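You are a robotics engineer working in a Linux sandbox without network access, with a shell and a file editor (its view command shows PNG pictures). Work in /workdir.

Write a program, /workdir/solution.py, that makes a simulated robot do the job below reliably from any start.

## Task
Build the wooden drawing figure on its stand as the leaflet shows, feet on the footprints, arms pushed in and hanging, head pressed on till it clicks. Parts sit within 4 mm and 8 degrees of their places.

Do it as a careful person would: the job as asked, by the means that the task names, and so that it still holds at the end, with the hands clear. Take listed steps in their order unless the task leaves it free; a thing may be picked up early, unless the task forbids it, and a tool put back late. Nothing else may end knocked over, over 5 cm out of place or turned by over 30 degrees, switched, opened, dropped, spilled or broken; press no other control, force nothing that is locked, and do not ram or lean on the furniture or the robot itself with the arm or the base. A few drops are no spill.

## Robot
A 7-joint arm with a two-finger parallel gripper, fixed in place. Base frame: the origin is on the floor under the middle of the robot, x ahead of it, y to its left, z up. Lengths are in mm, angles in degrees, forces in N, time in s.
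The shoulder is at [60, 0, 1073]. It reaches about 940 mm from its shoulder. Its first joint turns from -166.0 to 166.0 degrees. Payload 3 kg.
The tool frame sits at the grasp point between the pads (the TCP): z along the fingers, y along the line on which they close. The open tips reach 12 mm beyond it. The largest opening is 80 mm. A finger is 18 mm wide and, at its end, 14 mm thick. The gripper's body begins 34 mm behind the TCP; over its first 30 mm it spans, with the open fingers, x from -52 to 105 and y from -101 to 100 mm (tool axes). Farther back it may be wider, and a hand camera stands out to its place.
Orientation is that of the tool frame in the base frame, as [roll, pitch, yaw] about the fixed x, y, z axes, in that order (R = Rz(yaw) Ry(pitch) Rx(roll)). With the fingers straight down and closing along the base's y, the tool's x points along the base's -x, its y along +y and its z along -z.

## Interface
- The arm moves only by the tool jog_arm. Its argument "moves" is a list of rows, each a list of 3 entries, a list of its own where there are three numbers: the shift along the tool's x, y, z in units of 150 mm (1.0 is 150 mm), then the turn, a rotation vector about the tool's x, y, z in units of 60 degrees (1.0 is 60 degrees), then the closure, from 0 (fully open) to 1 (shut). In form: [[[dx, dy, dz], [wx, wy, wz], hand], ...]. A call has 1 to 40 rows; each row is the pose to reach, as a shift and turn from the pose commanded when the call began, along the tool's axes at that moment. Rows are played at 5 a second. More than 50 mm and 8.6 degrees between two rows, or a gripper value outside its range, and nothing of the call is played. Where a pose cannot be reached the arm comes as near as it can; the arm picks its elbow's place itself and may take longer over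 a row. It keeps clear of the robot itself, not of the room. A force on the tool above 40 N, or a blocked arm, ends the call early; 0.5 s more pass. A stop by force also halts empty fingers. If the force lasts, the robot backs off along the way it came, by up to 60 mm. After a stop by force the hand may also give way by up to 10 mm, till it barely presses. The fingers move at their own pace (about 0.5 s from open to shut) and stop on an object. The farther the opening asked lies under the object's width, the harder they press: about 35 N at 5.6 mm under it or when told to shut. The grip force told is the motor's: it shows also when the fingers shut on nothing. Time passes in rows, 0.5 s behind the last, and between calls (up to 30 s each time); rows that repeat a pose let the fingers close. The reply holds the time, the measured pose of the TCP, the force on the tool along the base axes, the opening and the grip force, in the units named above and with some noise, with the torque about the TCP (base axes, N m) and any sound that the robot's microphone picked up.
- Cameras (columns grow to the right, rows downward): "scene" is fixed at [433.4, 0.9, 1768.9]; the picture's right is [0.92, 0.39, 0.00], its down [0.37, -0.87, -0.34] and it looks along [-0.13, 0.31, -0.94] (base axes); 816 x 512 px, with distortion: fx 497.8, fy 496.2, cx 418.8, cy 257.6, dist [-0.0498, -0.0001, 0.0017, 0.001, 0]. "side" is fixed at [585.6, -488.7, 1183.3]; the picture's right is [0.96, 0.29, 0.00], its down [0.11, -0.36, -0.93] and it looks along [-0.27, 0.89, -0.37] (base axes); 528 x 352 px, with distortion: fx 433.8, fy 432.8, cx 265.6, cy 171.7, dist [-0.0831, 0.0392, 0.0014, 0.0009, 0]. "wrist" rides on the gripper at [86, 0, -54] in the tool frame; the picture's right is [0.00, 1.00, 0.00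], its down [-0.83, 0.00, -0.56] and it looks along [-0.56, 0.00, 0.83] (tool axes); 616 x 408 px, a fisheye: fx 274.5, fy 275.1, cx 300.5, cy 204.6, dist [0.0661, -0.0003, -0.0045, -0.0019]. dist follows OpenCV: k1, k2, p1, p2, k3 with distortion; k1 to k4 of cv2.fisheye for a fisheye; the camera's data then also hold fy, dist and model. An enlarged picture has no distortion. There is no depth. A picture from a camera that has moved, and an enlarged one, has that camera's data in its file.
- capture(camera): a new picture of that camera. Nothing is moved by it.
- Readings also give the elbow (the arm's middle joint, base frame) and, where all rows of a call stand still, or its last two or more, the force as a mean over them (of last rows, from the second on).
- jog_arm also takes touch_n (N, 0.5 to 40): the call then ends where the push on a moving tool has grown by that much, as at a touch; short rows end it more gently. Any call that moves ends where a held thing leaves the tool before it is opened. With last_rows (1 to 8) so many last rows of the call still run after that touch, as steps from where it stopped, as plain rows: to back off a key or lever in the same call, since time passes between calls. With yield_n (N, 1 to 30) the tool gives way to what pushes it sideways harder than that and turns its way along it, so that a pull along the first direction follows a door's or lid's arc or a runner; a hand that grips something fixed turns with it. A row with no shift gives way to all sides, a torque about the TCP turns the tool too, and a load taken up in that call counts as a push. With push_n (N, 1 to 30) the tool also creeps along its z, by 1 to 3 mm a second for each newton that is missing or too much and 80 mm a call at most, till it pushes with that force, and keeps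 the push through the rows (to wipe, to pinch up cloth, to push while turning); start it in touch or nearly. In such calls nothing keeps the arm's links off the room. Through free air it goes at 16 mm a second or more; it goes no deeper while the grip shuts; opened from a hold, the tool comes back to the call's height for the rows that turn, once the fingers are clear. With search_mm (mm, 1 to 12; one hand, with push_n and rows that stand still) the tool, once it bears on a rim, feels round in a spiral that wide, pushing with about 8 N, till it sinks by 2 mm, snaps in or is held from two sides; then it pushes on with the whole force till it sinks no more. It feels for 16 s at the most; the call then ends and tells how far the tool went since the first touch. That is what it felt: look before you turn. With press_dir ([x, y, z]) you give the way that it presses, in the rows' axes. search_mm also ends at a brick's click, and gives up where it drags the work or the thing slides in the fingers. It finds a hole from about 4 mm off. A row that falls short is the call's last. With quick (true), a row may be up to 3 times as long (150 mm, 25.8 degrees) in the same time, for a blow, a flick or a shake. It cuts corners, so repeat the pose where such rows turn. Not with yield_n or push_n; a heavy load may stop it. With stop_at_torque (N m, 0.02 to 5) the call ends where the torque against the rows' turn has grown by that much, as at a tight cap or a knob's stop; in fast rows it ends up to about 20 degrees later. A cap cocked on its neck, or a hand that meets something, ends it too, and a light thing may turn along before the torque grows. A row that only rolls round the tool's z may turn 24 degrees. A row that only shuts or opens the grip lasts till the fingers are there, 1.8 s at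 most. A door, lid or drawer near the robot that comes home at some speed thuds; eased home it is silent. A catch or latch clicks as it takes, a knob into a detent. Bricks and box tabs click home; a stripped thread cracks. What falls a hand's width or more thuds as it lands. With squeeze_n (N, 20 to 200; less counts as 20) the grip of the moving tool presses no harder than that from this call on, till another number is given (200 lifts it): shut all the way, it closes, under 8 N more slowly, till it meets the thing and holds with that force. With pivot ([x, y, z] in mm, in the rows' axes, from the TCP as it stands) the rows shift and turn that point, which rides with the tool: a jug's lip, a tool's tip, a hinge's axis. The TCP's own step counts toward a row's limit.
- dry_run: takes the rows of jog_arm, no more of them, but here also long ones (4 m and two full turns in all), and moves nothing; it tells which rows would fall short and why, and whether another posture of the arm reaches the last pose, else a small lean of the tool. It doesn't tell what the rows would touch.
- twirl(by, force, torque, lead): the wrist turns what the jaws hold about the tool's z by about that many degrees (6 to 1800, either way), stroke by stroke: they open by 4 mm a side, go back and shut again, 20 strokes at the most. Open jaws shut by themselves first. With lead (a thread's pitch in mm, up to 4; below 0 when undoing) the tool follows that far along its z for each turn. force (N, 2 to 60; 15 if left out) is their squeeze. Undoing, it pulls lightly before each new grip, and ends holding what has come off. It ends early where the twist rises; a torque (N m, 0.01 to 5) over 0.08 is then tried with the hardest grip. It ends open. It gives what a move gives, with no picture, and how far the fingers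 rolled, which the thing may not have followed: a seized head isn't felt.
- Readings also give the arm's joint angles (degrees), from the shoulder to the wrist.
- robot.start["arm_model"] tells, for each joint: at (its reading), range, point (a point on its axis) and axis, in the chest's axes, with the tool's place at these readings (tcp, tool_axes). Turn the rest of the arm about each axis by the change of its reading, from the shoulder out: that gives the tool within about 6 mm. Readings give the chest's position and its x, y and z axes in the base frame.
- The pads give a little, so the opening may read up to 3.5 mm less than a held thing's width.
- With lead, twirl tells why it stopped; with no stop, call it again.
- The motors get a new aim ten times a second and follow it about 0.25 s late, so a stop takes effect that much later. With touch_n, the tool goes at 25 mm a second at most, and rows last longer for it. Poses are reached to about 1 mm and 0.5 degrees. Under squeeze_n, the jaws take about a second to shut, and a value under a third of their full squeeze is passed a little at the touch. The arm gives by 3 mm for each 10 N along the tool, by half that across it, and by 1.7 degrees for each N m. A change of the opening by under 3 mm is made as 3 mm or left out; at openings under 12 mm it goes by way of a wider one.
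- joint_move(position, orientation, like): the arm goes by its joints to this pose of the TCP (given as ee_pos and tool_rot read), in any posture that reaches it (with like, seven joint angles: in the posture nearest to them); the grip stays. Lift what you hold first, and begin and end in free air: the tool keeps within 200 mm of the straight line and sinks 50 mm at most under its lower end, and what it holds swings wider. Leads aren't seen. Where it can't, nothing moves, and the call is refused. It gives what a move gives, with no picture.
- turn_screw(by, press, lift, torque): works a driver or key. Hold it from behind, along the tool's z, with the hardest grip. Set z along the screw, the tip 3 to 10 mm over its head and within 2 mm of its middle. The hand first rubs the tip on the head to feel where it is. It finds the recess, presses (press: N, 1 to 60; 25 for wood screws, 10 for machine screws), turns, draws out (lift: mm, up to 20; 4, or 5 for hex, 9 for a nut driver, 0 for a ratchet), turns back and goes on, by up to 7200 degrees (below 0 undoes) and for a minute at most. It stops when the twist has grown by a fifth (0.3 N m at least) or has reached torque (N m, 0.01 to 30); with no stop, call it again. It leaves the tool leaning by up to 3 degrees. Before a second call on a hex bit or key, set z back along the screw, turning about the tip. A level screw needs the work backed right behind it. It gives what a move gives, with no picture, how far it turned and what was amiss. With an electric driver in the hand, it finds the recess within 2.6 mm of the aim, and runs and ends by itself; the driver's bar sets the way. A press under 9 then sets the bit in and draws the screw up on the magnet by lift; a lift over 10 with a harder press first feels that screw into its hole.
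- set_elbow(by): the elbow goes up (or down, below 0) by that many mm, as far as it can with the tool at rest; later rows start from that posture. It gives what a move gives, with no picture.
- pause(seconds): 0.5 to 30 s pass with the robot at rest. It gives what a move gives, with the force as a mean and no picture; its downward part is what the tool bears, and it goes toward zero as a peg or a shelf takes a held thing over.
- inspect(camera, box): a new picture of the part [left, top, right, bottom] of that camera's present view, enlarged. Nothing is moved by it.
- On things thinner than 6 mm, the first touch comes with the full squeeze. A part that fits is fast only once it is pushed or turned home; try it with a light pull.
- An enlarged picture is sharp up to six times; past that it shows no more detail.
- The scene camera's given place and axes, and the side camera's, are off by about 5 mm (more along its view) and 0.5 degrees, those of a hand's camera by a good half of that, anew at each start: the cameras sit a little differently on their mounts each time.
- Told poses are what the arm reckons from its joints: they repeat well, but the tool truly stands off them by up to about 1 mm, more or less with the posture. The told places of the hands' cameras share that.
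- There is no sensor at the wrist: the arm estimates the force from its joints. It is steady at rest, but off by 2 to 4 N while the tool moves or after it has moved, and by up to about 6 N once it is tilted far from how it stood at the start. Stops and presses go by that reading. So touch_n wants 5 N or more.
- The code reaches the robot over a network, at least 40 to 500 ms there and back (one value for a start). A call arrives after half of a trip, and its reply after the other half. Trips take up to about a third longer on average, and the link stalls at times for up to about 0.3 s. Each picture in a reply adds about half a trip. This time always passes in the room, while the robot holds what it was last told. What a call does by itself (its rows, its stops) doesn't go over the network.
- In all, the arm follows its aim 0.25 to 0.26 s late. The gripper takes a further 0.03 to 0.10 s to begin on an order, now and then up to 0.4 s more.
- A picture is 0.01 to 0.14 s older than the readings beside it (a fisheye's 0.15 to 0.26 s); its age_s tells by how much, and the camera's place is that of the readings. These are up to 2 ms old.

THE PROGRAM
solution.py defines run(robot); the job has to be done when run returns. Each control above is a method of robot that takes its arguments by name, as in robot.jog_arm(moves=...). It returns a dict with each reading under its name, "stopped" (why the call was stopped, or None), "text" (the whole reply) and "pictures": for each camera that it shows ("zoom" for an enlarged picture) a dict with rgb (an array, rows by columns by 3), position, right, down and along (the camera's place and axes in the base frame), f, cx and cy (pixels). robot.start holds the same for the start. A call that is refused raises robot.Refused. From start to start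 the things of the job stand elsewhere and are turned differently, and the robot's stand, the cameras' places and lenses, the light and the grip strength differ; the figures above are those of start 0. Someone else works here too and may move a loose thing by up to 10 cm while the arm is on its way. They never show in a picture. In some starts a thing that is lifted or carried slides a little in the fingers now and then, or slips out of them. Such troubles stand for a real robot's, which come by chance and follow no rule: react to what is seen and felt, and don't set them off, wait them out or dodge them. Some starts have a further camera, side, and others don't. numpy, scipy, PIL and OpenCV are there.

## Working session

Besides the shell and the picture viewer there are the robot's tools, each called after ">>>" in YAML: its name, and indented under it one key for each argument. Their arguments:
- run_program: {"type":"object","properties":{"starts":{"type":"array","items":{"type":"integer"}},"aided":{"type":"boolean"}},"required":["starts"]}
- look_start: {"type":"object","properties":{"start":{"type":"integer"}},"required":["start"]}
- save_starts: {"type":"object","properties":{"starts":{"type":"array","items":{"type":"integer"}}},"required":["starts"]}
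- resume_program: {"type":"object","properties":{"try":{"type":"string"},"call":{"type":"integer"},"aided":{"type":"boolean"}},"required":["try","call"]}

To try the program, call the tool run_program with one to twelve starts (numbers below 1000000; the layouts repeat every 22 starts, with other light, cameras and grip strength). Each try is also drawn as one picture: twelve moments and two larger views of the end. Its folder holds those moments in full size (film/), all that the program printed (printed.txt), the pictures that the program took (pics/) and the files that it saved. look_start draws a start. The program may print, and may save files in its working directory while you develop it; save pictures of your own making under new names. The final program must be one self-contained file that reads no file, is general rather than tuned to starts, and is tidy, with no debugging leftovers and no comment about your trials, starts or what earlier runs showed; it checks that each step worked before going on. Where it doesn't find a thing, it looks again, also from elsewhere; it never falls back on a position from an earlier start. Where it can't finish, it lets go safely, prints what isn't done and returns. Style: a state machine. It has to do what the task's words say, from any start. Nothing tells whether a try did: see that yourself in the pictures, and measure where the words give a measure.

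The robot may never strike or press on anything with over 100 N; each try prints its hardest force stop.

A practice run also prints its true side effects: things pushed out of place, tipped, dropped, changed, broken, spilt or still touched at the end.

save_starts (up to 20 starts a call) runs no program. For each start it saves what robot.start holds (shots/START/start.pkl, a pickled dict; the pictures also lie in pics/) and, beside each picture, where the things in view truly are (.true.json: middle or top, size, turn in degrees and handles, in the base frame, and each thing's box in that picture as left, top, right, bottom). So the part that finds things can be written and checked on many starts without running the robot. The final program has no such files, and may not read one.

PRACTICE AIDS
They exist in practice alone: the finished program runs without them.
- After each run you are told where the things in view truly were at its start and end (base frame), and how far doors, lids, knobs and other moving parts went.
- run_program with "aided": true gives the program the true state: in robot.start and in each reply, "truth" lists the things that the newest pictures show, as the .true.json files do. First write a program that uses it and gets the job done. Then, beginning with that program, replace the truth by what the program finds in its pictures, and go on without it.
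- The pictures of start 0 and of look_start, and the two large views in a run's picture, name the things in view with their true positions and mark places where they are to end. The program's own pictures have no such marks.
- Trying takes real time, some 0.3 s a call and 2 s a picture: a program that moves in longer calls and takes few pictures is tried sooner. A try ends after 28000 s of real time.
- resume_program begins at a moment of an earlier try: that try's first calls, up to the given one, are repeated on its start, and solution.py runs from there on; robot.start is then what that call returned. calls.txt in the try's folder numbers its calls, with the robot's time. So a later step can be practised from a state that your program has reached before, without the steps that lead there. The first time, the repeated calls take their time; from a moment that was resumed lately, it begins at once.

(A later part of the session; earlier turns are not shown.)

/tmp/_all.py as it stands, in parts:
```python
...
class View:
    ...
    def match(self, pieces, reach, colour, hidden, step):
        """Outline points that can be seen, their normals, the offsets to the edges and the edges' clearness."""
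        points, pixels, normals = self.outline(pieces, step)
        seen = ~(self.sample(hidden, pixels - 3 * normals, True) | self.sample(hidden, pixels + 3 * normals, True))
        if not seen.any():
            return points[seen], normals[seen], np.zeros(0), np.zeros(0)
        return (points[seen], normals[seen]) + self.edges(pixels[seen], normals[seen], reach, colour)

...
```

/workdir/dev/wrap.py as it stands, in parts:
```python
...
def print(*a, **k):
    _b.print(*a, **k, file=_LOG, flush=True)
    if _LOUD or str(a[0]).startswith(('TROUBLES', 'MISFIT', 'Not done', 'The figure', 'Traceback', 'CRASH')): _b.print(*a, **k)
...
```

View /workdir/runs/043_start32/film.png

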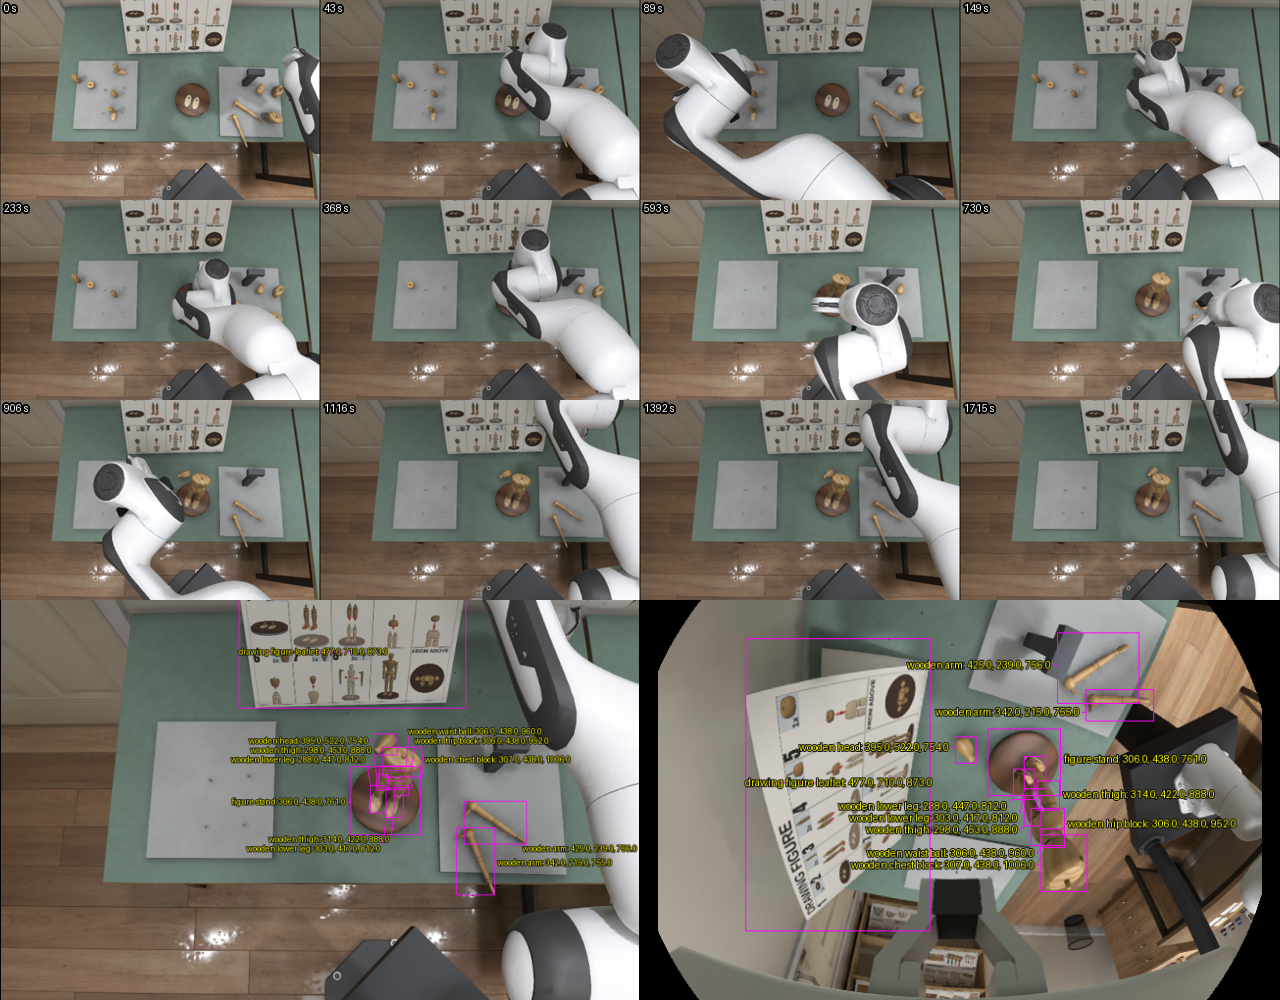

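```bash
cd /workdir; cat > dev/s25.py <<'E'
import glob,re,collections
D=collections.defaultdict(list)
for f in sorted(glob.glob('/workdir/runs/0[34]*/log.txt')):
    g=None;k=None
    for l in open(f):
        m=re.match(r'\s+held\s+(.*?)\s+sup.*gap ([\d.]+)',l)
        if m: k,g=m.group(1),float(m.group(2))
        m=re.match(r'\s+press (\d+) -> h (\S+) .*gap ([\d.]+)',l)
        if m and g: D[k].append((round(float(m.group(3))-g,1),float(m.group(2)),f.split('/')[3][:3]+'_'+f.split('/')[3].split('start')[1]))
        if 'release' in l: g=None
for k,v in D.items():
    print(k,len(v),'dgap>0.5:',[x for x in v if abs(x[0])>0.5])
print('head h',sorted(x[1] for x in D['head']))
E
python dev/s25.py; sed -n 175,272p src/a_head.py; sed -n '637,639p' runs/043_start32/calls.txt | cut -c1-300
```

```text
lower leg 62 dgap>0.5: []
thigh 60 dgap>0.5: []
hip block 30 dgap>0.5: []
waist ball 30 dgap>0.5: []
chest block 31 dgap>0.5: []
head 33 dgap>0.5: [(-3.0, 3.7, '043_32')]
head h [3.7, 3.8, 4.0, 4.1, 4.3, 4.5, 4.7, 4.7, 4.7, 4.8, 4.8, 4.8, 4.9, 5.0, 5.1, 5.1, 5.3, 5.4, 5.4, 5.5, 5.9, 5.9, 6.0, 6.0, 6.0, 6.1, 6.2, 6.3, 6.6, 10.7, 11.5, 11.9, 12.1]
SHAPES = {
    "lower leg": Shape(np.vstack([HALF_FOOT, HALF_FOOT * [-1, 1, 1]]),
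                       lathe((10.5, 5), (13.1, 7.1), (16.7, 8), (19.1, 7.5), (21.2, 6.5)),
                       lathe((21.2, 6.7), (40, 8.85), (59.5, 10.5), (71, 9.3)),
                       lathe((70.5, 7.6), (72.4, 8.7), (77.8, 9.45), (81.2, 8.95), (83.9, 7.1)), peg(83.9, 100)),
    "thigh": Shape(lathe((0, 9.3), (20, 11.2), (44.7, 12.5), (56.7, 10.5)),
                   lathe((56.7, 8.4), (60.3, 10.1), (63.6, 10.45), (67.7, 9.55), (70.8, 7.2)), peg(70.8, 84.9)),
    "hip block": Shape(lathe((0, 26.5), (3, 28.95), (11.1, 29.4), (24.1, 26.85), (31.6, 23.15), (33.8, 20.2))
                       * [1, 0.62, 1], peg(33.8, 70)),
    "waist ball": Shape(lathe((0, 14.65), (5, 16.55), (9, 17), (13, 16.55), (18, 14.55))),
    "chest block": Shape(lathe((0, 20.7), (19, 27), (40.2, 30.9), (53.5, 30.6), (58.6, 26), (62.8, 6.4))
                         * [1, 0.6, 1], peg(62, 73.8)),
    "head": Shape(lathe((0, 7.52), (11, 7.52)),
                  lathe((11, 7.55), (15, 11), (23.8, 14.15), (34, 15.5), (43, 14.3), (49.6, 10.45), (52.6, 4.8))),
    "arm": Shape(lathe(*[(11 * math.sin(a), 11 * math.cos(a)) for a in np.linspace(-1.4, 1.4, 11)]),
                 peg(8, 27)[:, [2, 0, 1]],
                 lathe((-8, 7.4), (-21.6, 8.3), (-56, 6.5)), lathe((-56, 6.4), (-67, 6.7), (-80, 6), (-108, 4.1)),
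                 lathe((-108, 3, 4.5), (-117.3, 3.7, 8.7), (-128, 2.9, 6.4), (-132, 0.9, 2.2))),
    "stand": Shape(lathe((-22, 72), (0, 72)), *[lathe((0, 3), (20, 3), at=(x, 0, 0)) for x in (-17, 17)], cell=5),
    "board": Shape(box((-130, -150, -9), (130, 150, 0)), cell=8),
    "hanger": Shape(box((-12, -12, 0), (12, 12, 128)), box((-30.5, -12, 128), (30.5, 12, 152)), cell=4),
    "leaflet": Shape(np.vstack([box((-210, 0, 0), (210, 4, 0)), box((-210, 189, 265), (210, 193, 265))]), cell=12),
}
FOOTPRINTS = [lathe((0, 12.1, 26.1), at=(x, -12, 0)) for x in (-17, 17)]
ROUND = ("thigh", "waist ball", "head")
# The ways a part can rest: what points up then, and the step in degrees at which its heading is tried.
RESTING = {
    "lower leg": [(Z, 15), ((1, 0.15, 0), 12), ((-1, 0.15, 0), 12), (-Y, 12)],
    "thigh": [(Z, 360), ((1, 0, -0.03), 12)],
    "hip block": [(Z, 15), (Y, 15)],
    "waist ball": [(Z, 360), ((0.5, 0, 0.87), 45), (X, 30)],
    "chest block": [(Z, 15), ((0, 1, 0.1), 15)],
    "head": [((0.97, 0, 0.22), 15), (Z, 360)],
    "arm": [((-0.25, 0.97, 0), 8), ((-0.25, -0.97, 0), 8), (X, 8)],
}
HANGER_ON_BOARD = shift(-20, 75)
BOARD_PINS = np.vstack([lathe((3, 3), (9, 3), at=(x, y, 0))[::10]
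                        for x, y in ((-3, 14), (75, 23), (-8, -86), (71, -81))])


@dataclass
class Site:
    """Where a part may be gripped: a height on its axis and its width there. The jaws may have any heading round the
    axis unless `spins` are given (at 0 they close along y), and are square to it unless `skew` says otherwise."""
    height: float
    width: float
    cost: float = 0
    spins: tuple = ()
    skew: float = 0


GRIP_SITES = {
    "lower leg": [Site(69, 21), Site(56, 21.5, 0.1), Site(42, 19.5, 0.5), Site(93, 7, 1.5), Site(96, 7, 2.5)],
    "thigh": [Site(52, 25), Site(43, 25.5), Site(28, 24.5, 0.4), Site(79, 7, 1.5), Site(82, 7, 2.5)],
    "hip block": [Site(47, 7), Site(58, 7, 0.3), Site(16, 37, 0.4, (0, 180)), Site(14, 59, 1, (90, 270))],
    "waist ball": [Site(9, 34), *[Site(9, 34.5, 1.5, skew=a) for a in (-30, 30)], Site(9, 18, 3, (0,), 90)],
    "chest block": [Site(44, 37, 0, (0, 180)), Site(32, 37, 0.5, (0, 180)), Site(44, 62, 0.6, (90, 270)),
                    Site(69, 7, 2)],
    "head": [Site(33, 31), *[Site(32, 35, 1, skew=a) for a in (-25, 25)],
             *[Site(31, 41, 2, skew=a) for a in (-45, 45)], Site(26.3, 54, 4, skew=90)],
    "arm": [Site(-30, 17, 0.3), Site(-44, 16), Site(-55, 14.5), Site(-66, 13.5), Site(-76, 13.5, 0.15),
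            Site(-88, 12.5, 0.5), Site(-100, 11, 1.2), Site(-118, 8, 3, (90, 270)), Site(-15, 16, 3)],
}


@dataclass(eq=False)
class Slot:
    """A place in the figure: its pose on the stand, the slots whose pegs or holes take it, and the way in."""
    name: str
    kind: str
    T: np.ndarray
    carriers: tuple
    travel: float

    @property
    def axis(self):
        """The direction in which the part comes off, in its own frame."""
        return -X if self.kind == "arm" else Z

    @property
    def joint(self):
        """The point of the part that meets its carrier first: its peg's tip or its hole's mouth."""
        return 27 * X if self.kind == "arm" else 0 * Z


SIDES = {"right": -1, "left": 1}
STEPS = [
    [Slot(f"{side} lower leg", "lower leg", shift(17 * s), (), 20) for side, s in SIDES.items()],
    [Slot(f"{side} thigh", "thigh", shift(17 * s, 0, 84), (f"{side} lower leg",), 16) for side, s in SIDES.items()],
    [Slot("hip block", "hip block", shift(z=155), ("right thigh", "left thigh"), 14)],
    [Slot("waist ball", "waist ball", shift(z=189), ("hip block",), 36)],
    [Slot("chest block", "chest block", shift(z=207), ("hip block",), 18)],
    [Slot("head", "head", shift(z=269), ("chest block",), 12)],
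    [Slot(f"{side} arm", "arm", shift(42 * s, 0, 252.9) @ turn(Z, 90 + 90 * s), ("chest block",), 16)
     for side, s in SIDES.items()],
]
SLOTS = {slot.name: slot for step in STEPS for slot in step}

637 795.8 s jog_arm
638 796.9 s jog_arm
639 798.1 s jog_arm
```

```bash
cd /workdir; cat src/g_plan.py
```

```text
# ---------------------------------------------------------------------------------------------------- planning

@dataclass(eq=False)
class Grip:
    """A way to take a part: the tool's pose in the part's frame, the width held, the opening and the arm's posture.

    With a `twist` the jaws come askew and turn a lying part square as they close. With `overhead` the hand comes
    down from above rather than along its fingers.
    """
    T: np.ndarray
    width: float
    opening: float
    cost: float = 0
    twist: float = 0
    overhead: bool = False
    q: np.ndarray = None

    def on(self, part):
        """The tool's pose at which the jaws close."""
        tool = part.T @ self.T
        return turn(Z, self.twist, tool[:3, 3]) @ tool if self.twist else tool


@dataclass(eq=False)
class Goal:
    """Where a part is to go: into a slot, turned by `spin` about its peg, or (with no slot) to rest at T.

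    `watched` are groups of points that the hand camera should have in sight there.
    """
    T: np.ndarray
    cost: float = 0
    slot: Slot = None
    spin: float = 0
    standoff: float = 50
    watched: tuple = ()

    @property
    def out(self):
        return self.T[:3, :3] @ self.slot.axis if self.slot else Z


@dataclass(eq=False)
class Plan:
    """How a part gets to its goal: the grip, the shifts that lift it out, and the arm's posture at the goal."""
    part: Thing
    grip: Grip
    goal: Goal
    q: np.ndarray
    cost: float
    exit: list = ()


def lean_of(tools):
    return np.degrees(np.arccos(np.clip(-tools[..., 2, 2], -1, 1)))


def approach(tools, overhead):
    """The poses that lead to a grip, from the grip outwards."""
    near = [backed(tools, back) for back in (0, 20, LAST_LOOK)]
    return near + [moved(near[-1], Z * far) if overhead else backed(near[-1], far) for far in (25, 50, 75, 100)]


def blindness(grips, goal):
    """For each grip, the cost of what the hand camera would not see of the goal's watched points."""
    tools, gap = goal.T @ np.array([grip.T for grip in grips]), np.mean([grip.width for grip in grips])
    shares = np.reshape([share_in_sight(tools, points, gap) for points in goal.watched], (-1, len(grips)))
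    return 4 * ramp(shares, 0.8, 0.3).sum(0)


def slot_goals(room, slot):
    """The ways in which a part can go into a slot. An arm is best let go when it nearly hangs."""
    seat = room.seat(slot)
    if slot.kind == "arm":
        spins = np.outer((0, 10, 17, 25, 35, 45, 60, 75, 90), (1, -1)).ravel()[1:]
        watched = apply(seat, np.vstack(SHAPES["arm"].pieces[:2])[::13]), some(room.built["chest block"].skin, 40)
        return [Goal(seat @ turn(slot.axis, spin), abs(spin) / 40, slot, spin, 70, watched) for spin in spins]
    spins = range(0, 360, 15 if slot.kind in ROUND else 360 if slot.kind == "lower leg" else 180)
    top = max([part.corners[:, 2].max() for part in room.built.values()] + [seat[2, 3] + slot.travel])
    return [Goal(seat @ turn(slot.axis, spin), 0, slot, spin, top - seat[2, 3] + 35) for spin in spins]


def rest_goals(room, part, lift=0):
    """Free, level places to put a part down, best standing, else the way it lay; `lift` mm above the ground."""
    spots = np.column_stack([grid(*[np.arange(-600, 601, 25)] * 2) + room.stand.T[:2, 3], np.zeros(49 ** 2)])
    spots[:, 2] = room.ground(spots)
    reach = part.shape.radius if part.kind == "arm" else 40
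    level = np.ptp(room.ground(spots[:, None] + lathe((0, reach))[::5]), axis=1) < 1
    handy = np.abs(np.linalg.norm(spots[:, :2], axis=1) - 550) < 150
    safe = (room.table.depth(spots) > 80) & (room.table.smooth_round(spots) > 0.6 * reach)
    spots = spots[level & handy & safe & (room.headroom(spots + 200 * Z) > 190)]
    space = cKDTree(room.obstacles(part)[:, :2]).query(spots[:, :2])[0]
    merit = np.minimum(space, 140) - 0.1 * np.linalg.norm(spots - part.middle, axis=1)
    merit[space < reach + 15] = -np.inf
    attitudes = [(part.T[:3, :3], 3)] + [(np.eye(3), 0)] * (part.kind not in ("head", "arm"))
    goals = []
    while len(goals) < 60 and np.isfinite(merit).any():
        spot = spots[merit.argmax()]
        for R, cost in attitudes:
            T = pose(R=R)
            T = moved(T, -np.r_[apply(T, part.shape.middle)[:2], apply(T, part.shape.corners)[:, 2].min()])
            goals += [Goal(moved(H @ T, spot + lift * Z), cost + (140 - merit.max()) / 50) for H in headings(0, 30)]
        merit[np.linalg.norm(spots - spot, axis=1) < 90] = -np.inf
    return goals


class Planner:
    """Chooses how to grip a part so that the hand is clear of all things both where it takes it and where it goes."""

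    def __init__(self, room, chain, part, slack=0.0):
        self.room, self.chain, self.part = room, chain, part
        self.clearance, self.skin = Clearance(room, chain, part, room.slack + slack), Cloud(part.shape.skin)

    def price(self, ways, comfort):
        """The cost and the posture for candidates whose hand passes these (tool poses, gaps); the first is the end."""
        space = np.full(len(ways[0][0]), 99.0)
        for tools, gaps in ways:
            rows = space >= 0
            space[rows] = np.minimum(space[rows], self.clearance.of_hand(tools[rows], gaps[rows]))
        cost, postures = np.full(len(space), np.inf), np.zeros((len(space), 7))
        rows = np.flatnonzero(space >= 0)
        if len(rows):
            q, strain = self.chain.postures(ways[0][0][rows], lambda q: 9 * ramp(self.clearance.of_links(q), 25, 0))
            for tools, _ in ways[::2]:
                passed, reached = self.chain.solve(tools[rows], q, ease=False, steps=10)
                roomy = np.minimum(passed - self.chain.low, self.chain.high - passed).min(1) > 7
                strain[~reached | ~roomy | (self.clearance.of_links(passed) < 5)] = np.inf
            cost[rows], postures[rows] = 0.3 * strain + ramp(space[rows], comfort, 0) ** 2, q
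        for failed in self.room.shunned:
            cost += ramp(np.linalg.norm((ways[0][0] - failed)[:, :3] * [60, 60, 60, 1], axis=(1, 2)), 50, 10)
        return cost, postures

    def candidates(self, twists):
        """All grips with about level jaws, from above or from the side, the cheapest first."""
        part, grips = self.part, []
        leans, depths = np.arange(-130, 131, 10), (3, 5.5, 8)
        tips = np.array([turn(Y, lean) @ pose(R=axes(-Z, X)) @ shift(z=-depth) for lean in leans for depth in depths])
        shallow = np.tile([0.05, 0, 0.25], len(leans))
        end_on = 0.5 * ramp(np.abs(np.repeat(leans, len(depths)) + 58), 35, 15)
        for site in GRIP_SITES[part.kind]:
            hand = np.vstack(hand_pieces(site.width + 9))
            for spin in site.spins or azimuth_of(part.T[2, :3]) + np.arange(0, 360, 15):
                poses = shift(z=site.height) @ turn(Z, spin) @ turn(X, site.skew) @ tips
                tools = part.T @ poses
                roll, lean = np.abs(tools[:, 2, 1]), lean_of(tools)
                costs = site.cost + shallow + end_on + (lean / 60) ** 2 + 2 * roll
                rows = np.flatnonzero((roll < 0.4) & (lean < 95))
                rows = rows[self.room.headroom(apply(tools[rows], hand)).min(1) >= 0]
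                for twist in twists:
                    span = round((site.width + 22 * abs(heading(twist)[1])) / heading(twist)[0])
                    grips += [Grip(poses[i], site.width, span + play, costs[i] + cost + abs(twist) / 30, twist)
                              for i in rows for play, cost in ((16, 0), (9, 0.5))]
        return sorted(grips, key=lambda grip: grip.cost)

    def suits(self, grip):
        """Whether the hand meets the part with its pads alone."""
        entry = invert(self.part.T) @ grip.on(self.part)
        checks = [(grip.T, grip.width + RELEASE_PLAY)] + [(entry, grip.opening)] * bool(grip.twist)
        return (all(self.skin.from_hand([backed(T, back) for back in (0, 12, 25)], gap, 0.6).min() >= 0
                    for T, gap in checks) and self.skin.from_hand(grip.T, grip.width + 1.5, 0).min() >= 0)

    def grips(self, enough=70, twists=(0,)):
        """Grips that the hand can get to."""
        candidates, found = self.candidates(twists), []
        for first in range(0, len(candidates), 150):
            batch = np.array(candidates[first:first + 150])
            tools, gaps = np.array([g.on(self.part) for g in batch]), np.array([g.opening for g in batch])
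            rows = np.flatnonzero(self.clearance.of_hand(tools, gaps) >= 0)
            rows = rows[np.array([self.suits(grip) for grip in batch[rows]], bool)]
            for overhead in (False, True):
                costs, postures = self.price([(way, gaps[rows]) for way in approach(tools[rows], overhead)], 14)
                found += [replace(grip, cost=grip.cost + cost, overhead=overhead, q=q)
                          for grip, cost, q in zip(batch[rows], costs, postures) if np.isfinite(cost)]
                rows = rows[np.isinf(costs)]
            if len(found) >= enough:
                break
        return found

    def placings(self, grips, goals, enough=25):
        """Plans that take the part with one of the grips to one of the goals, the cheapest first."""
        pairs = [(grip, goal) for grip in grips for goal in goals]
        if not pairs:
            return []
        tools = np.array([goal.T @ grip.T for grip, goal in pairs])
        costs = np.array([grip.cost + goal.cost for grip, goal in pairs]) + (lean_of(tools) / 70) ** 2
        costs += np.transpose([blindness(grips, goal) for goal in goals]).ravel()
        order = [i for i in np.argsort(costs) if lean_of(tools[i]) < 100]
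        plans = []
        for first in range(0, len(order), 100):
            rows = order[first:first + 100]
            ends, widths = tools[rows], np.array([pairs[i][0].width for i in rows])
            lifts = np.array([pose(pairs[i][1].out * pairs[i][1].standoff) - np.eye(4) for i in rows])
            ways = [(backed(ends, back), widths + RELEASE_PLAY) for back in (0, 20, 45, 60, BACK_OFF)]
            ways += [(ends + lifts * share, widths) for share in (0.12, 0.3, 0.6, 1)]
            plans += [Plan(self.part, *pairs[i], q, costs[i] + cost)
                      for i, cost, q in zip(rows, *self.price(ways, 5)) if np.isfinite(cost)]
            if len(plans) >= enough:
                break
        return sorted(plans, key=lambda plan: plan.cost)

    def exit(self, grip):
        """Shifts that take the gripped part from its place into free air, round what is above it; or None."""
        start, hold, shape = grip.on(self.part), invert(grip.T), self.part.shape
        turning = [turn(Z, grip.twist * share, start[:3, 3]) @ self.part.T for share in np.linspace(0, 1, 6)]
        space = self.clearance.of_load(turning, shape)
        least = min(2, space[0] - 1)
        asides = [0 * X] + [heading(azimuth) * far for far in (40, 90) for azimuth in range(0, 360, 45)]
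        for rise, aside in product((20, 4), asides) if space.min() >= least else ():
            corners = [0 * Z, rise * Z, rise * Z + aside]
            way = np.concatenate([line(moved(start, a), moved(start, b)) for a, b in zip(corners, corners[1:])])
            tools = np.concatenate([way, [moved(way[-1], Z * z) for z in range(30, 181, 10)]])
            hand, load = self.clearance.of_hand(tools, grip.width), self.clearance.of_load(tools @ hold, shape)
            if hand.min() >= 0 and load.min() >= least:
                tight = np.flatnonzero(np.minimum(hand, load)[len(way):] < TRANSIT_MARGIN)
                shifts = corners[1:] * bool(aside.any()) + [corners[-1] + Z * (40 + 10 * max(tight, default=-1))]
                poses = [moved(start, by) for by in shifts]
                if self.chain.solve(poses, [grip.q] * len(poses), ease=False, steps=15)[1].all():
                    return shifts
        return None

    def carry(self, grips, goals):
        """The cheapest plan that lifts the part and takes it to one of the goals; or None."""
        while plans := self.placings(grips, goals):
            for plan in plans:
                if plan.grip in grips:
                    plan.exit = self.exit(plan.grip)
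                    if plan.exit:
                        return plan
                    grips = [grip for grip in grips if grip is not plan.grip]
        return None


def plan_step(room, chain, slots, look_ahead=True):
    """The plan for the next of these slots; of a pair, the one that also leaves a good way for the other part."""
    parts = [part for part in room.loose if part.kind == slots[0].kind]
    options = []
    for part in parts:
        planner = Planner(room, chain, part)
        grips = planner.grips()
        options += [plan for plan in (planner.carry(grips, slot_goals(room, slot)) for slot in slots) if plan]
    if look_ahead and len(slots) > 1 and len(parts) > 1:
        for plan in options:
            others = [slot for slot in slots if slot is not plan.goal.slot]
            second = plan_step(room.after(plan), chain, others, False)
            plan.cost += second.cost if second else 20
    return min(options, key=lambda plan: plan.cost, default=None)


def detours(room, chain, kind):
    """Plans that put a part of this kind, or else one that is in its way, down elsewhere."""
    wanted = [part for part in room.loose if part.kind == kind]
    distances = {part: min(np.linalg.norm(part.middle - other.middle) for other in wanted) for part in room.loose}
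    for part in sorted((part for part in room.loose if distances[part] < 140), key=distances.get):
        planner = Planner(room, chain, part)
        lying_rod = part.kind in ("arm", "thigh", "lower leg") and abs(part.T[2, 2]) < 0.5
        grips = planner.grips(25, (0, 15, -15, 30, -30, 45, -45) if lying_rod else (0,))
        goals = rest_goals(room, part)
        while plan := planner.carry(grips, goals):
            yield plan
            goals = [goal for goal in goals if np.trace(goal.T[:3, :3].T @ plan.goal.T[:3, :3]) < 1.5]


def plan_detour(room, chain, slots):
    """The first detour after which one of the slots can be filled; or None."""
    return next((plan for plan in detours(room, chain, slots[0].kind)
                 if plan_step(room.after(plan), chain, slots, False)), None)


def ways_into_open(room, part):
    """Straight shifts that take a part farther from things and steps and past none, the most useful first."""
    rims = [board.skin[board.skin[:, 2] < board.T[2, 3] - 4] for board in room.boards]
    tree, lengths, ways = cKDTree(np.vstack([room.obstacles(part), *rims])), np.arange(0, 111, 10), []
    for azimuth in range(0, 360, 10):
        shifts = np.outer(lengths, heading(azimuth))
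        space = tree.query(some(part.skin, 300) + shifts[:, None])[0].min(1)
        overhead, depth = tree.query(part.middle + shifts + 90 * Z)[0], room.table.depth(part.middle + shifts)
        clear = np.logical_and.accumulate((space > min(space[0] - 2, 6)) & (depth >= min(depth[0], 70)))
        merit = (np.minimum(space, 35) + 0.3 * np.minimum(overhead, 160) - 0.05 * lengths)[clear]
        ways += [(merit[i] - merit[0], shifts[i]) for i in {merit[:most].argmax() for most in (4, 7, 12)} if i > 1]
    return [by for _, by in sorted(ways, key=lambda way: -way[0])]


def plan_nudge(room, chain, part):
    """A plan that pushes a part into the open with the shut fingertips, from behind its middle; or None."""
    planner, skin, hand = Planner(room, chain, part), part.skin, np.vstack(hand_pieces(NUDGE_GAP))
    centre = apply(part.T, part.shape.inside.mean(0))
    options = grid((0, 6, -6), range(0, 360, 30), (0, 20, -20, 40, -40, 58, -58))
    tips = np.array([shift(y=aside) @ turn(Z, yaw) @ turn(Y, 180 + lean) @ shift(z=-FINGER_REACH)
                     for aside, yaw, lean in options])
    awkward = np.abs(options) @ [0.05, 0, 0.01] + np.abs(np.sin(np.radians(2 * options[:, 1])))
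    for by in ways_into_open(room, part):
        ahead, push = axes(Z, by), by + unit(by) * (NUDGE_RUN_UP - 14)
        lane = (skin - centre) @ ahead
        lane = lane[np.abs(lane[:, 1]) < 14]
        starts = pose(centre + unit(by) * (lane[:, 0].min() - NUDGE_RUN_UP), ahead) @ tips
        above = np.min([room.headroom(apply(starts, hand) + push * share) for share in np.linspace(0, 1, 7)], (0, 2))
        starts[:, 2, 3] -= above - 0.1
        rows = np.flatnonzero((-above < lane[:, 2].max() - 6) & (above < 30))
        rows = rows[planner.skin.from_hand(invert(part.T) @ starts[rows], NUDGE_GAP, 0.6) >= 0]
        ways = approach(starts[rows], False) + [moved(starts[rows], push * share) for share in (0.25, 0.5, 0.75, 1)]
        costs, postures = planner.price([(tools, np.full(len(rows), NUDGE_GAP)) for tools in ways], 10)
        if np.any(costs < 2.5):
            best = np.argmin(costs + awkward[rows])
            grip = Grip(invert(part.T) @ starts[rows[best]], 0, NUDGE_GAP, q=postures[best])
            return Plan(part, grip, Goal(moved(part.T, by)), grip.q, costs[best], [push])
    return None


def plan_last_resort(room, chain, kind, nudge_first):
    """A nudge for a part of this kind or any detour, in the hope of a better grip afterwards; or None."""
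    nudges = filter(None, (plan_nudge(room, chain, part) for part in room.loose if part.kind == kind))
    first, second = (nudges, detours(room, chain, kind))[::1 if nudge_first else -1]
    return next(first, None) or next(second, None)


def plan_touch_up(room, chain, slot):
    """A plan that takes a built part where it sits and sets it right; or None. An arm serves to turn the chest."""
    arms = [arm for arm in STEPS[-1] if arm.name in room.built and slot.name in arm.carriers]
    for handle in arms + [slot]:
        planner = Planner(room, chain, room.built[handle.name])
        plans = planner.placings(planner.grips(120), [Goal(room.seat(handle), slot=handle, standoff=0)])
        if plans:
            return plans[0]
    return None
```

View /workdir/runs/043_start31/film.png

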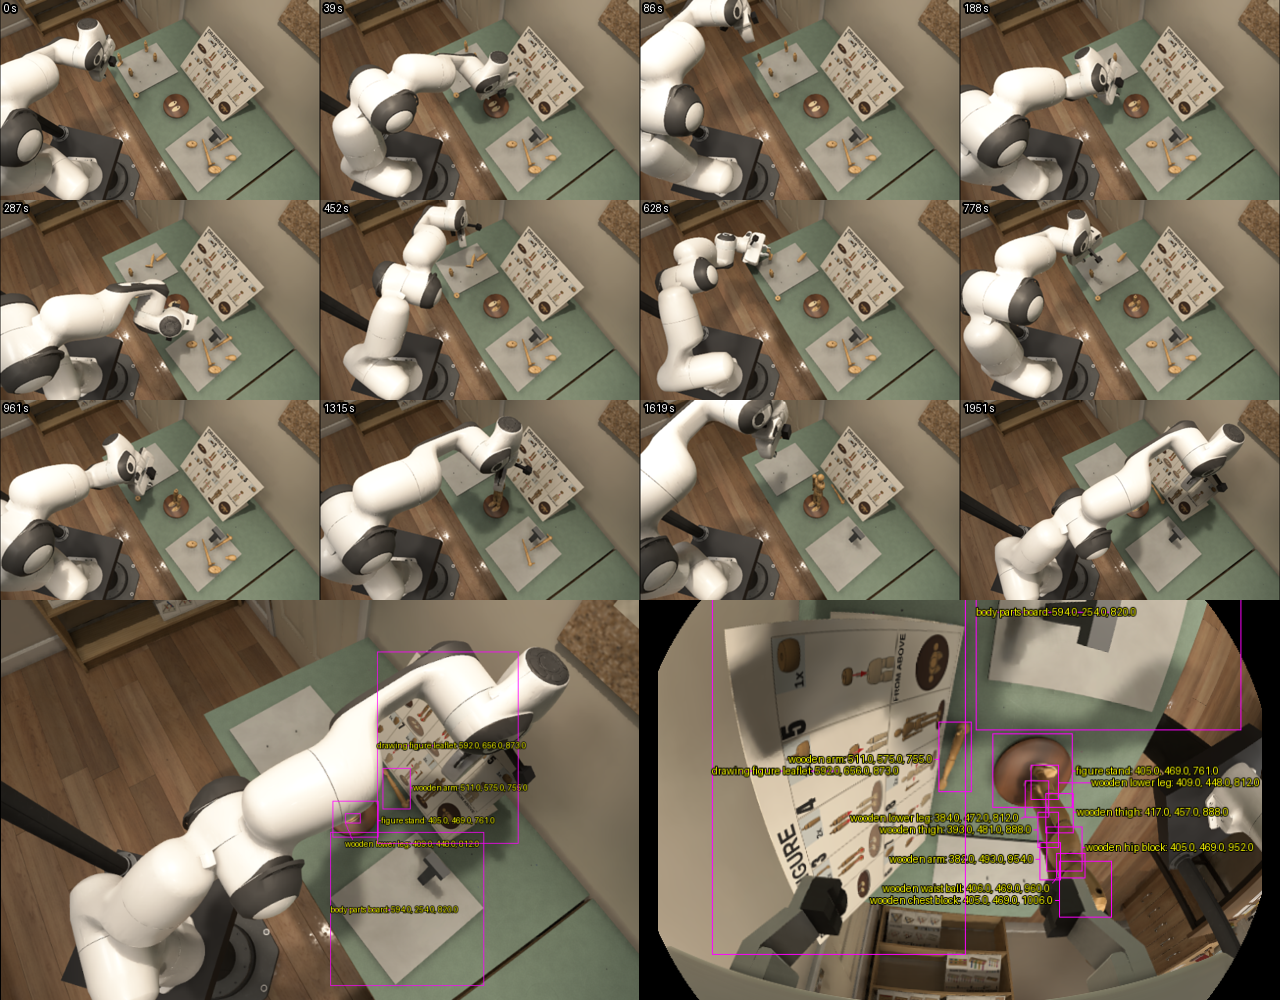

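```bash
cd /workdir; cat src/b_chain.py | sed -n 1,80p; sed -n '/^class Clearance/,$p' src/e_room.py; grep -n -A22 "^def hand_pieces" src/*.py | cut -d- -f3- | cut -c1-150; cat dev/s23.py; cat dev/mc.py
```

```text
# ---------------------------------------------------------------------------------------------------- kinematics

class Chain:
    """The arm's joints: where the links are, and which angles give a pose."""

    def __init__(self, start):
        model = start["arm_model"]
        chest = np.array(start["chest position"], float)
        self.at = np.array(model["at"], float)
        self.low, self.high = np.array(model["range"], float).T
        self.point = np.array(model["point"], float) + chest
        self.axis = np.array([unit(axis) for axis in model["axis"]])
        self.cross = np.array([np.cross(np.eye(3), axis) for axis in self.axis])
        self.tool = pose(model["tcp"] + chest, Rotation.from_matrix(np.transpose(model["tool_axes"])).as_matrix())

    def forward(self, q):
        """Tool poses, and each joint's point and axis, for rows of angles."""
        change = np.radians(np.atleast_2d(q) - self.at)
        R, t = np.tile(np.eye(3), (len(change), 1, 1)), np.zeros((len(change), 3))
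        points, directions = [], []
        for j, K in enumerate(self.cross):
            points.append(R @ self.point[j] + t)
            directions.append(R @ self.axis[j])
            sin, cos = np.sin(change[:, j, None, None]), np.cos(change[:, j, None, None])
            R = R @ (np.eye(3) + sin * K + (1 - cos) * (K @ K))
            t = points[-1] - R @ self.point[j]
        T = np.tile(np.eye(4), (len(change), 1, 1))
        T[:, :3, :3], T[:, :3, 3] = R, t
        return T @ self.tool, np.stack(points, 1), np.stack(directions, 1)

    def strain(self, q):
        """How far a posture is from an easy one, with the elbow up and not far back, and no joint near its end."""
        room = np.minimum(q - self.low, self.high - q)
        elbow_back = -np.sin(np.radians(q[..., 1])) * np.cos(np.radians(q[..., 0]))
        return (np.sum((np.clip(25 - room, 0, None) / 15) ** 2, -1) + (np.clip(elbow_back - 0.5, 0, None) / 0.1) ** 2
                + (q[..., 2] / 70) ** 2 + (q[..., 4] / 130) ** 2)

    def solve(self, goals, seeds, ease=True, steps=45):
        """Angles for each goal from each seed, and whether they reach it."""
        q = np.array(seeds, float)
        goals = np.broadcast_to(goals, (len(q), 4, 4))
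        for step in range(steps + 1):
            T, points, directions = self.forward(q)
            miss = np.hstack([(goals[:, :3, 3] - T[:, :3, 3]) / 300,
                              Rotation.from_matrix(goals[:, :3, :3] @ T[:, :3, :3].transpose(0, 2, 1)).as_rotvec()])
            size = np.linalg.norm(miss, axis=1)
            if step == steps:
                return q, size < 0.002
            Jt = np.concatenate([np.cross(directions, T[:, None, :3, 3] - points) / 300, directions], 2)
            J = Jt.transpose(0, 2, 1)
            inverse = Jt @ np.linalg.inv(J @ Jt + 0.002 * np.eye(6))
            move = np.degrees(inverse @ (miss * np.minimum(1, 0.5 / (size + 1e-9))[:, None])[..., None])[..., 0]
            if ease and step < steps - 8:
                slope = self.strain(q[:, None] + np.eye(7)) - self.strain(q[:, None] - np.eye(7))
                move -= ((np.eye(7) - inverse @ J) @ np.clip(120 * slope, -8, 8)[..., None])[..., 0]
            q = np.clip(q + move, self.low + 2, self.high - 2)

    def postures(self, goals, dislike):
        """The best posture for each goal, by its strain and by `dislike`, and its strain (infinite where none)."""
        goals = np.reshape(goals, (-1, 4, 4))
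        wrist = goals[:, :3, 3] - 210 * goals[:, :3, 2] - self.point[0]
        seeds = np.array([[0, 10, 0, 120, roll, bend, last] for roll, bend in ((0, 50), (80, 60), (-80, 60))
                          for last in (-150, -45, 60)], float)
        q = np.tile(seeds, (len(goals), 1, 1))
        q[:, :, 0] = np.degrees(np.arctan2(wrist[:, 1], wrist[:, 0]))[:, None]
        q, good = self.solve(np.repeat(goals, len(seeds), 0), q.reshape(-1, 7))
        cost = np.where(good, self.strain(q), np.inf).reshape(len(goals), -1)
        best, rows = (cost + dislike(q).reshape(cost.shape)).argmin(1), np.arange(len(goals))
        return q.reshape(len(goals), -1, 7)[rows, best], cost[rows, best]
class Clearance:
    """Tells how near the robot comes to the room's things, leaving one of them out; `slack` cuts the margins."""

    def __init__(self, room, chain, without=None, slack=0):
        self.room, self.chain, self.slack = room, chain, slack
        points = np.vstack([room.obstacles(without), np.zeros(3)])
        self.cloud, self.tree = Cloud(points), cKDTree(points)

    def of_hand(self, tools, gaps):
        """The hand's distance from things at these poses and openings; below 0 also in the ground or the wall."""
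        tools = np.reshape(tools, (-1, 4, 4))
        gaps, distance = np.broadcast_to(gaps, len(tools)), np.zeros(len(tools))
        for gap in np.unique(gaps):
            rows = np.flatnonzero(gaps == gap)
            depth = self.room.headroom(apply(tools[rows], np.vstack(hand_pieces(gap)))).min(1)
            distance[rows] = np.where(depth < 0, depth, np.inf)
            rows = rows[depth > -5]
            distance[rows] = np.minimum(distance[rows], self.cloud.from_hand(tools[rows], gap))
        return distance + self.slack

    def of_load(self, poses, shape):
        """The distance from things of a carried part at these poses."""
        points = apply(np.reshape(poses, (-1, 4, 4)), shape.skin[::3])
        return np.minimum(self.tree.query(points, distance_upper_bound=60)[0].min(1), 60) - 2

    def of_links(self, q):
        """The distance from things of the wrist and the forearm, taken as balls."""
        tools, joints, directions = self.chain.forward(q)
        elbow, wrist, hinge = joints[:, 3], joints[:, 4], directions[:, 5]
        balls = [(apply(tools, [[0, 0, z]])[:, 0], 55) for z in (-190, -245)]
        balls += [(wrist + side * hinge, 66) for side in (-65, 0, 65)]
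        balls += [(wrist + share * (elbow - wrist), 95) for share in (0.25, 0.5, 0.75, 1)]
        gaps = [np.minimum(self.tree.query(centre, distance_upper_bound=radius + 30)[0], self.room.headroom(centre))
                - radius for centre, radius in balls]
        return np.min(gaps, 0) + 3 * self.slack
src/e_room.py:21:def hand_pieces(gap, margin=1):
    corners = box((0, 0, 0), (1, 1, 1))
    return [low + corners * (high - low) for low, high in zip(*hand_boxes(gap, margin))]


def share_in_sight(tools, points, gap, load=()):
    """For each tool pose, the share of the points that the hand camera sees past the hand and the load's pieces."""
    local = apply(np.linalg.inv(tools @ CAMERA), points)
    rays, flat = local / np.linalg.norm(local, axis=-1, keepdims=True), local[..., :2] / np.maximum(local[..., 2:], 5)
    seen = (np.abs(rays[..., 0]) < 0.75) & (np.abs(rays[..., 1]) < 0.6) & (rays[..., 2] > 0.5)
    for block in [*hand_pieces(gap, 0.5)[:7], *load]:
        cone = apply(invert(CAMERA), block)
        sides = ConvexHull(cone[:, :2] / np.maximum(cone[:, 2:], 5)).equations
        seen &= (flat @ sides[:, :2].T + sides[:, 2]).max(-1) > 0.02
    return seen.mean(1)


class Cloud:
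    """Points on things, sorted into cells so that only those near the hand need be looked at."""

    def __init__(self, points, cell=12):
        _, first, self.cell_of = np.unique(points // cell, axis=0, return_index=True, return_inverse=True)
        self.points, self.span = points.T.astype(np.float32), 1.5 * cell
from s14 import *
d,h,P=mk('037_start14',420,'choose',14); room=d['room']; part=[p for p in room.loose if p.kind=='chest block'][0]
print(part.T[:3,3],azimuth_of(part.T[:3,0]),room.hanger.T[:3,3],azimuth_of(room.hanger.T[:3,0]),len(room.clutter),room.leaflet.T[:3,3],azimuth_of(room.leaflet.T[:3,0]))
pl=Planner(room,h.chain,part); c=pl.candidates((0,)); tools=np.array([g.on(part) for g in c]); gaps=np.array([g.opening for g in c])
sp=pl.clearance.of_hand(tools,gaps); print(len(c),(sp>=0).sum(),[(sp>=-k).sum() for k in (1,2,3,5)])
rows=[i for i in np.flatnonzero(sp>=0) if pl.suits(c[i])]; print(len(rows))
for i in rows[:25]:
    w=[[round(float(pl.clearance.of_hand(t,gaps[i])[0])) for t in approach(tools[i],o)] for o in (0,1)]
    print(c[i].width,c[i].opening,'z %.0f lean %.0f from %.0f'%(c[i].T[2,3],lean_of(tools[i]),azimuth_of(-tools[i][:3,2])),'cam %.1f'%tools[i][2,0],w,h.chain.postures(tools[i],lambda q:np.zeros(len(q)))[1])
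g=pl.grips(); print(len(g),[pl.exit(x) is not None for x in g])
print([(x.width,round(float(lean_of(x.on(part))))) for x in g])
i=rows[2]; q,s=h.chain.postures(tools[i],lambda q: 9*ramp(pl.clearance.of_links(q),25,0)); print(q,s,h.chain.low,h.chain.high)
for t in approach(tools[i][None],False)[::2]:
    p,ok=h.chain.solve(t,q,ease=False,steps=10); print(p,ok,pl.clearance.of_links(p))
x=g[0]; start=x.on(part); ts=np.array([moved(start,Z*z) for z in range(0,181,20)])
print(pl.clearance.of_hand(ts,x.width),pl.clearance.of_load(ts@invert(x.T),part.shape),h.chain.solve(ts,[x.q]*len(ts),ease=False,steps=15)[1],x.q)
from s14 import *
import sys,glob,time,os,pickle
def cases(seed,n):
    rng=np.random.default_rng(seed)
    runs=['037_start1','037_start10','037_start11','037_start12','037_start13','037_start14','037_start15','038_start22','038_start24','038_start30','038_start36','036_start3','036_start7','036_start9']
    out=0
    while out<n:
        run=rng.choice(runs); f=rng.choice(sorted(glob.glob(f'../runs/{run}/s*_approach.xz'))); call=int(os.path.basename(f)[1:5])
        d,h,P=mk(run,call,'approach',int(run.split('start')[1])%22); room=d['room']; part=d['plan'].part
        room.shunned=[]; room.slack=0; room.clutter=np.zeros((0,3))
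        if part not in room.loose or not d['plan'].goal.slot: continue
        kind=part.kind
        lying=[r for r in RESTING[kind] if abs(unit(r[0])[2])<0.9] if rng.random()<0.9 else RESTING[kind]
        up,_=lying[rng.integers(len(lying))]
        target=rng.choice(['stand','stand','board','hanger','leaflet','part','onstand'])
        others=[p for p in room.loose if p is not part]
        if target=='part' and not others: continue
        c={'stand':room.stand.T[:3,3],'onstand':room.stand.T[:3,3],'board':room.boards[rng.integers(2)].T[:3,3],'hanger':room.hanger.T[:3,3],'leaflet':apply(room.leaflet.T,[rng.uniform(-200,200),0,0]),'part':others[rng.integers(len(others))].middle if others else 0}[target]
        az=rng.uniform(0,360); yaw=rng.uniform(0,360); tree=cKDTree(room.obstacles(part)); last=None
        level={'stand':room.table_height,'board':room.table_height,'leaflet':room.table_height,'onstand':room.stand.T[2,3]}.get(target,room.ground(np.array([c]))[0])
        for r in np.arange(300 if target!='onstand' else rng.uniform(30,70),0,-2):
            T=moved(turn(Z,yaw)@resting_attitudes(kind,up,360,level)[0],np.r_[(c+heading(az)*r)[:2],0]); p=Thing(kind,T)
            g=room.ground(p.corners); ok=(p.corners[:,2]-g).min()>-0.5 and abs(room.ground(p.middle[None])[0]-level)<1.5 and tree.query(p.skin)[0].min()>2.5 and room.table.depth(p.middle[None])[0]>10 and (p.middle-room.leaflet.T[:3,3])@room.leaflet.T[:3,1]<0
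            if ok: last=T
            if ok and target=='onstand' or not ok and last is not None: break
        if last is None: continue
        part.T=last; out+=1
        yield (run,call,target),room,h,part
if __name__=='__main__':
    seed=int(sys.argv[1]); bad=[]
    for i,(tag,room,h,part) in enumerate(cases(seed,int(sys.argv[2]))):
        if len(sys.argv)>3 and str(i) not in sys.argv[3].split(','): continue
        t=time.time(); slots=room.open_slots(); res='none'
        same=[p for p in room.loose if p.kind==part.kind and p is not part]
        if same: room.built[slots[0].name]=Thing(part.kind,room.seat(slots[0])); room.loose.remove(same[0]); slots=slots[1:]
        if len(slots)==0: continue
        for slack in (0,2):
            room.slack=slack
            if plan_step(room,h.chain,slots): res='direct%d'%slack; break
            if (p:=plan_detour(room,h.chain,slots)): res='detour%d %s %s'%(slack,p.part is part,bool(plan_step(room.after(p),h.chain,slots,False))); break
        for k in range(3):
            if not res.startswith('none'): break
            p=plan_nudge(room,h.chain,part)
            if not p: res+=' NO-NUDGE'+(' blind' if next(detours(room,h.chain,part.kind),None) else ''); break
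            part.T=p.goal.T; res+=' nudge%d'%np.linalg.norm(p.exit[0])
            if plan_step(room,h.chain,slots) or plan_detour(room,h.chain,slots): res='ok:'+res
        print(i,tag,part.kind,'tilt %.0f'%angle_between(part.T[:3,2],Z),res,'%.0fs'%(time.time()-t),flush=True)
```

```bash
cd /workdir; awk '/^\[11[1-9][0-9]\|/,/^\[128[0-9]\|/' runs/043_start31/log.txt | grep -v "built .*sup [01].[789]\|built .*sup 1.00" | cut -c1-190 | head -60; ls runs/043_start31 | grep "^s1[12]"
```

```text
[1117|1516s|1368] choose
  PLAN REST arm tilt 87 cost 4.87 | z -27.3 open 17/33 tw 0 over | pick lean 17 | place lean 17 from 59 cam down spin 0 | exit [ 28. -28.  50.]
[1117|1516s|1372] approach
    loose arm         n1 sup 0.88/99 d [ 0.7  1.3 -5.2] [-32.5 -31.1  -2.2]
  TROUBLE approach: the arm lies otherwise than it seemed
[1122|1529s|1378] recover
[1123|1530s|1378] choose
  PLAN left arm tilt 87 cost 3.55 | z -27.3 open 17/33 tw 0 over | pick lean 17 | place lean 64 from -34 cam up spin -10 | exit [ 28. -28.  50.]
[1123|1530s|1379] approach
    loose arm         n1 sup 0.87/102 d [-0.2  0.2  0. ] [-0.1  0.1 -0.3]
    strays seen
  TROUBLE approach: something has been moved
[1127|1533s|1382] recover
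[1128|1535s|1382] choose
[1128|1535s|1382] survey
    parts [('arm', [671, 322, 754], 91)] strays 31
[1155|1569s|1405] choose
  PLAN left arm tilt 91 cost 3.79 | z -41.3 open 16/32 tw 0 over | pick lean 21 | place lean 51 from -45 cam up spin -25 | exit [ 28. -28. 114.]
[1155|1569s|1406] approach
    loose arm         n1 sup 0.94/107 d [-1.  -0.7  0. ] [ 0.  -0.1 -0.7]
    strays seen
    loose arm         n2 sup 0.97/378 d [ 0.3  0.1 -0. ] [ 1.1 -1.1  0.1]
[1164|1585s|1416] reach_in
[1167|1590s|1419] take
[1171|1596s|1423] carry
      heard thud call 1180
      stopped the held thing left the tool; the commanded pose is now the measured one [1.5, 2.1, 0.9]
  TROUBLE carry: the part slipped out of the fingers
[1180|1612s|1440] recover
[1181|1614s|1441] find_figure
[1194|1629s|1454] check
[1216|1652s|1474] choose
[1216|1652s|1474] survey
    parts [('arm', [512, 577, 758], 85)] strays 22
[1242|1686s|1497] choose
  TROUBLE choose: the arm cannot be gripped where it is
[1242|1686s|1498] recover
[1243|1690s|1499] choose
[1243|1690s|1499] survey
    parts [('arm', [512, 576, 756], 87)] strays 0
[1271|1723s|1522] choose
  TROUBLE choose: the arm cannot be gripped where it is
[1271|1723s|1525] recover
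[1272|1729s|1527] choose
[1272|1729s|1527] survey
    parts [('arm', [513, 576, 757], 87)] strays 0
[1300|1763s|1548] choose
  TROUBLE choose: the arm cannot be gripped where it is
[1300|1763s|1551] recover
[1301|1768s|1553] choose
[1301|1768s|1553] survey
    parts [('arm', [513, 576, 757], 87)] strays 0
[1328|1800s|1574] choose
  TROUBLE choose: the arm cannot be gripped where it is
[1328|1800s|1576] recover
[1329|1805s|1578] choose
[1329|1805s|1578] survey
    parts [('arm', [512, 576, 756], 87)] strays 0
[1356|1838s|1599] choose
  TROUBLE choose: the arm cannot be gripped where it is
s1117_approach.xz
s1117_choose.xz
s1122_recover.xz
s1123_approach.xz
s1123_choose.xz
s1127_recover.xz
s1128_choose.xz
s1128_survey.xz
s1155_approach.xz
s1155_choose.xz
s1180_recover.xz
s1194_check.xz
s1216_choose.xz
s1216_survey.xz
s1242_choose.xz
s1242_recover.xz
s1243_choose.xz
s1243_survey.xz
s1271_choose.xz
s1271_recover.xz
s1272_choose.xz
s1272_survey.xz
```

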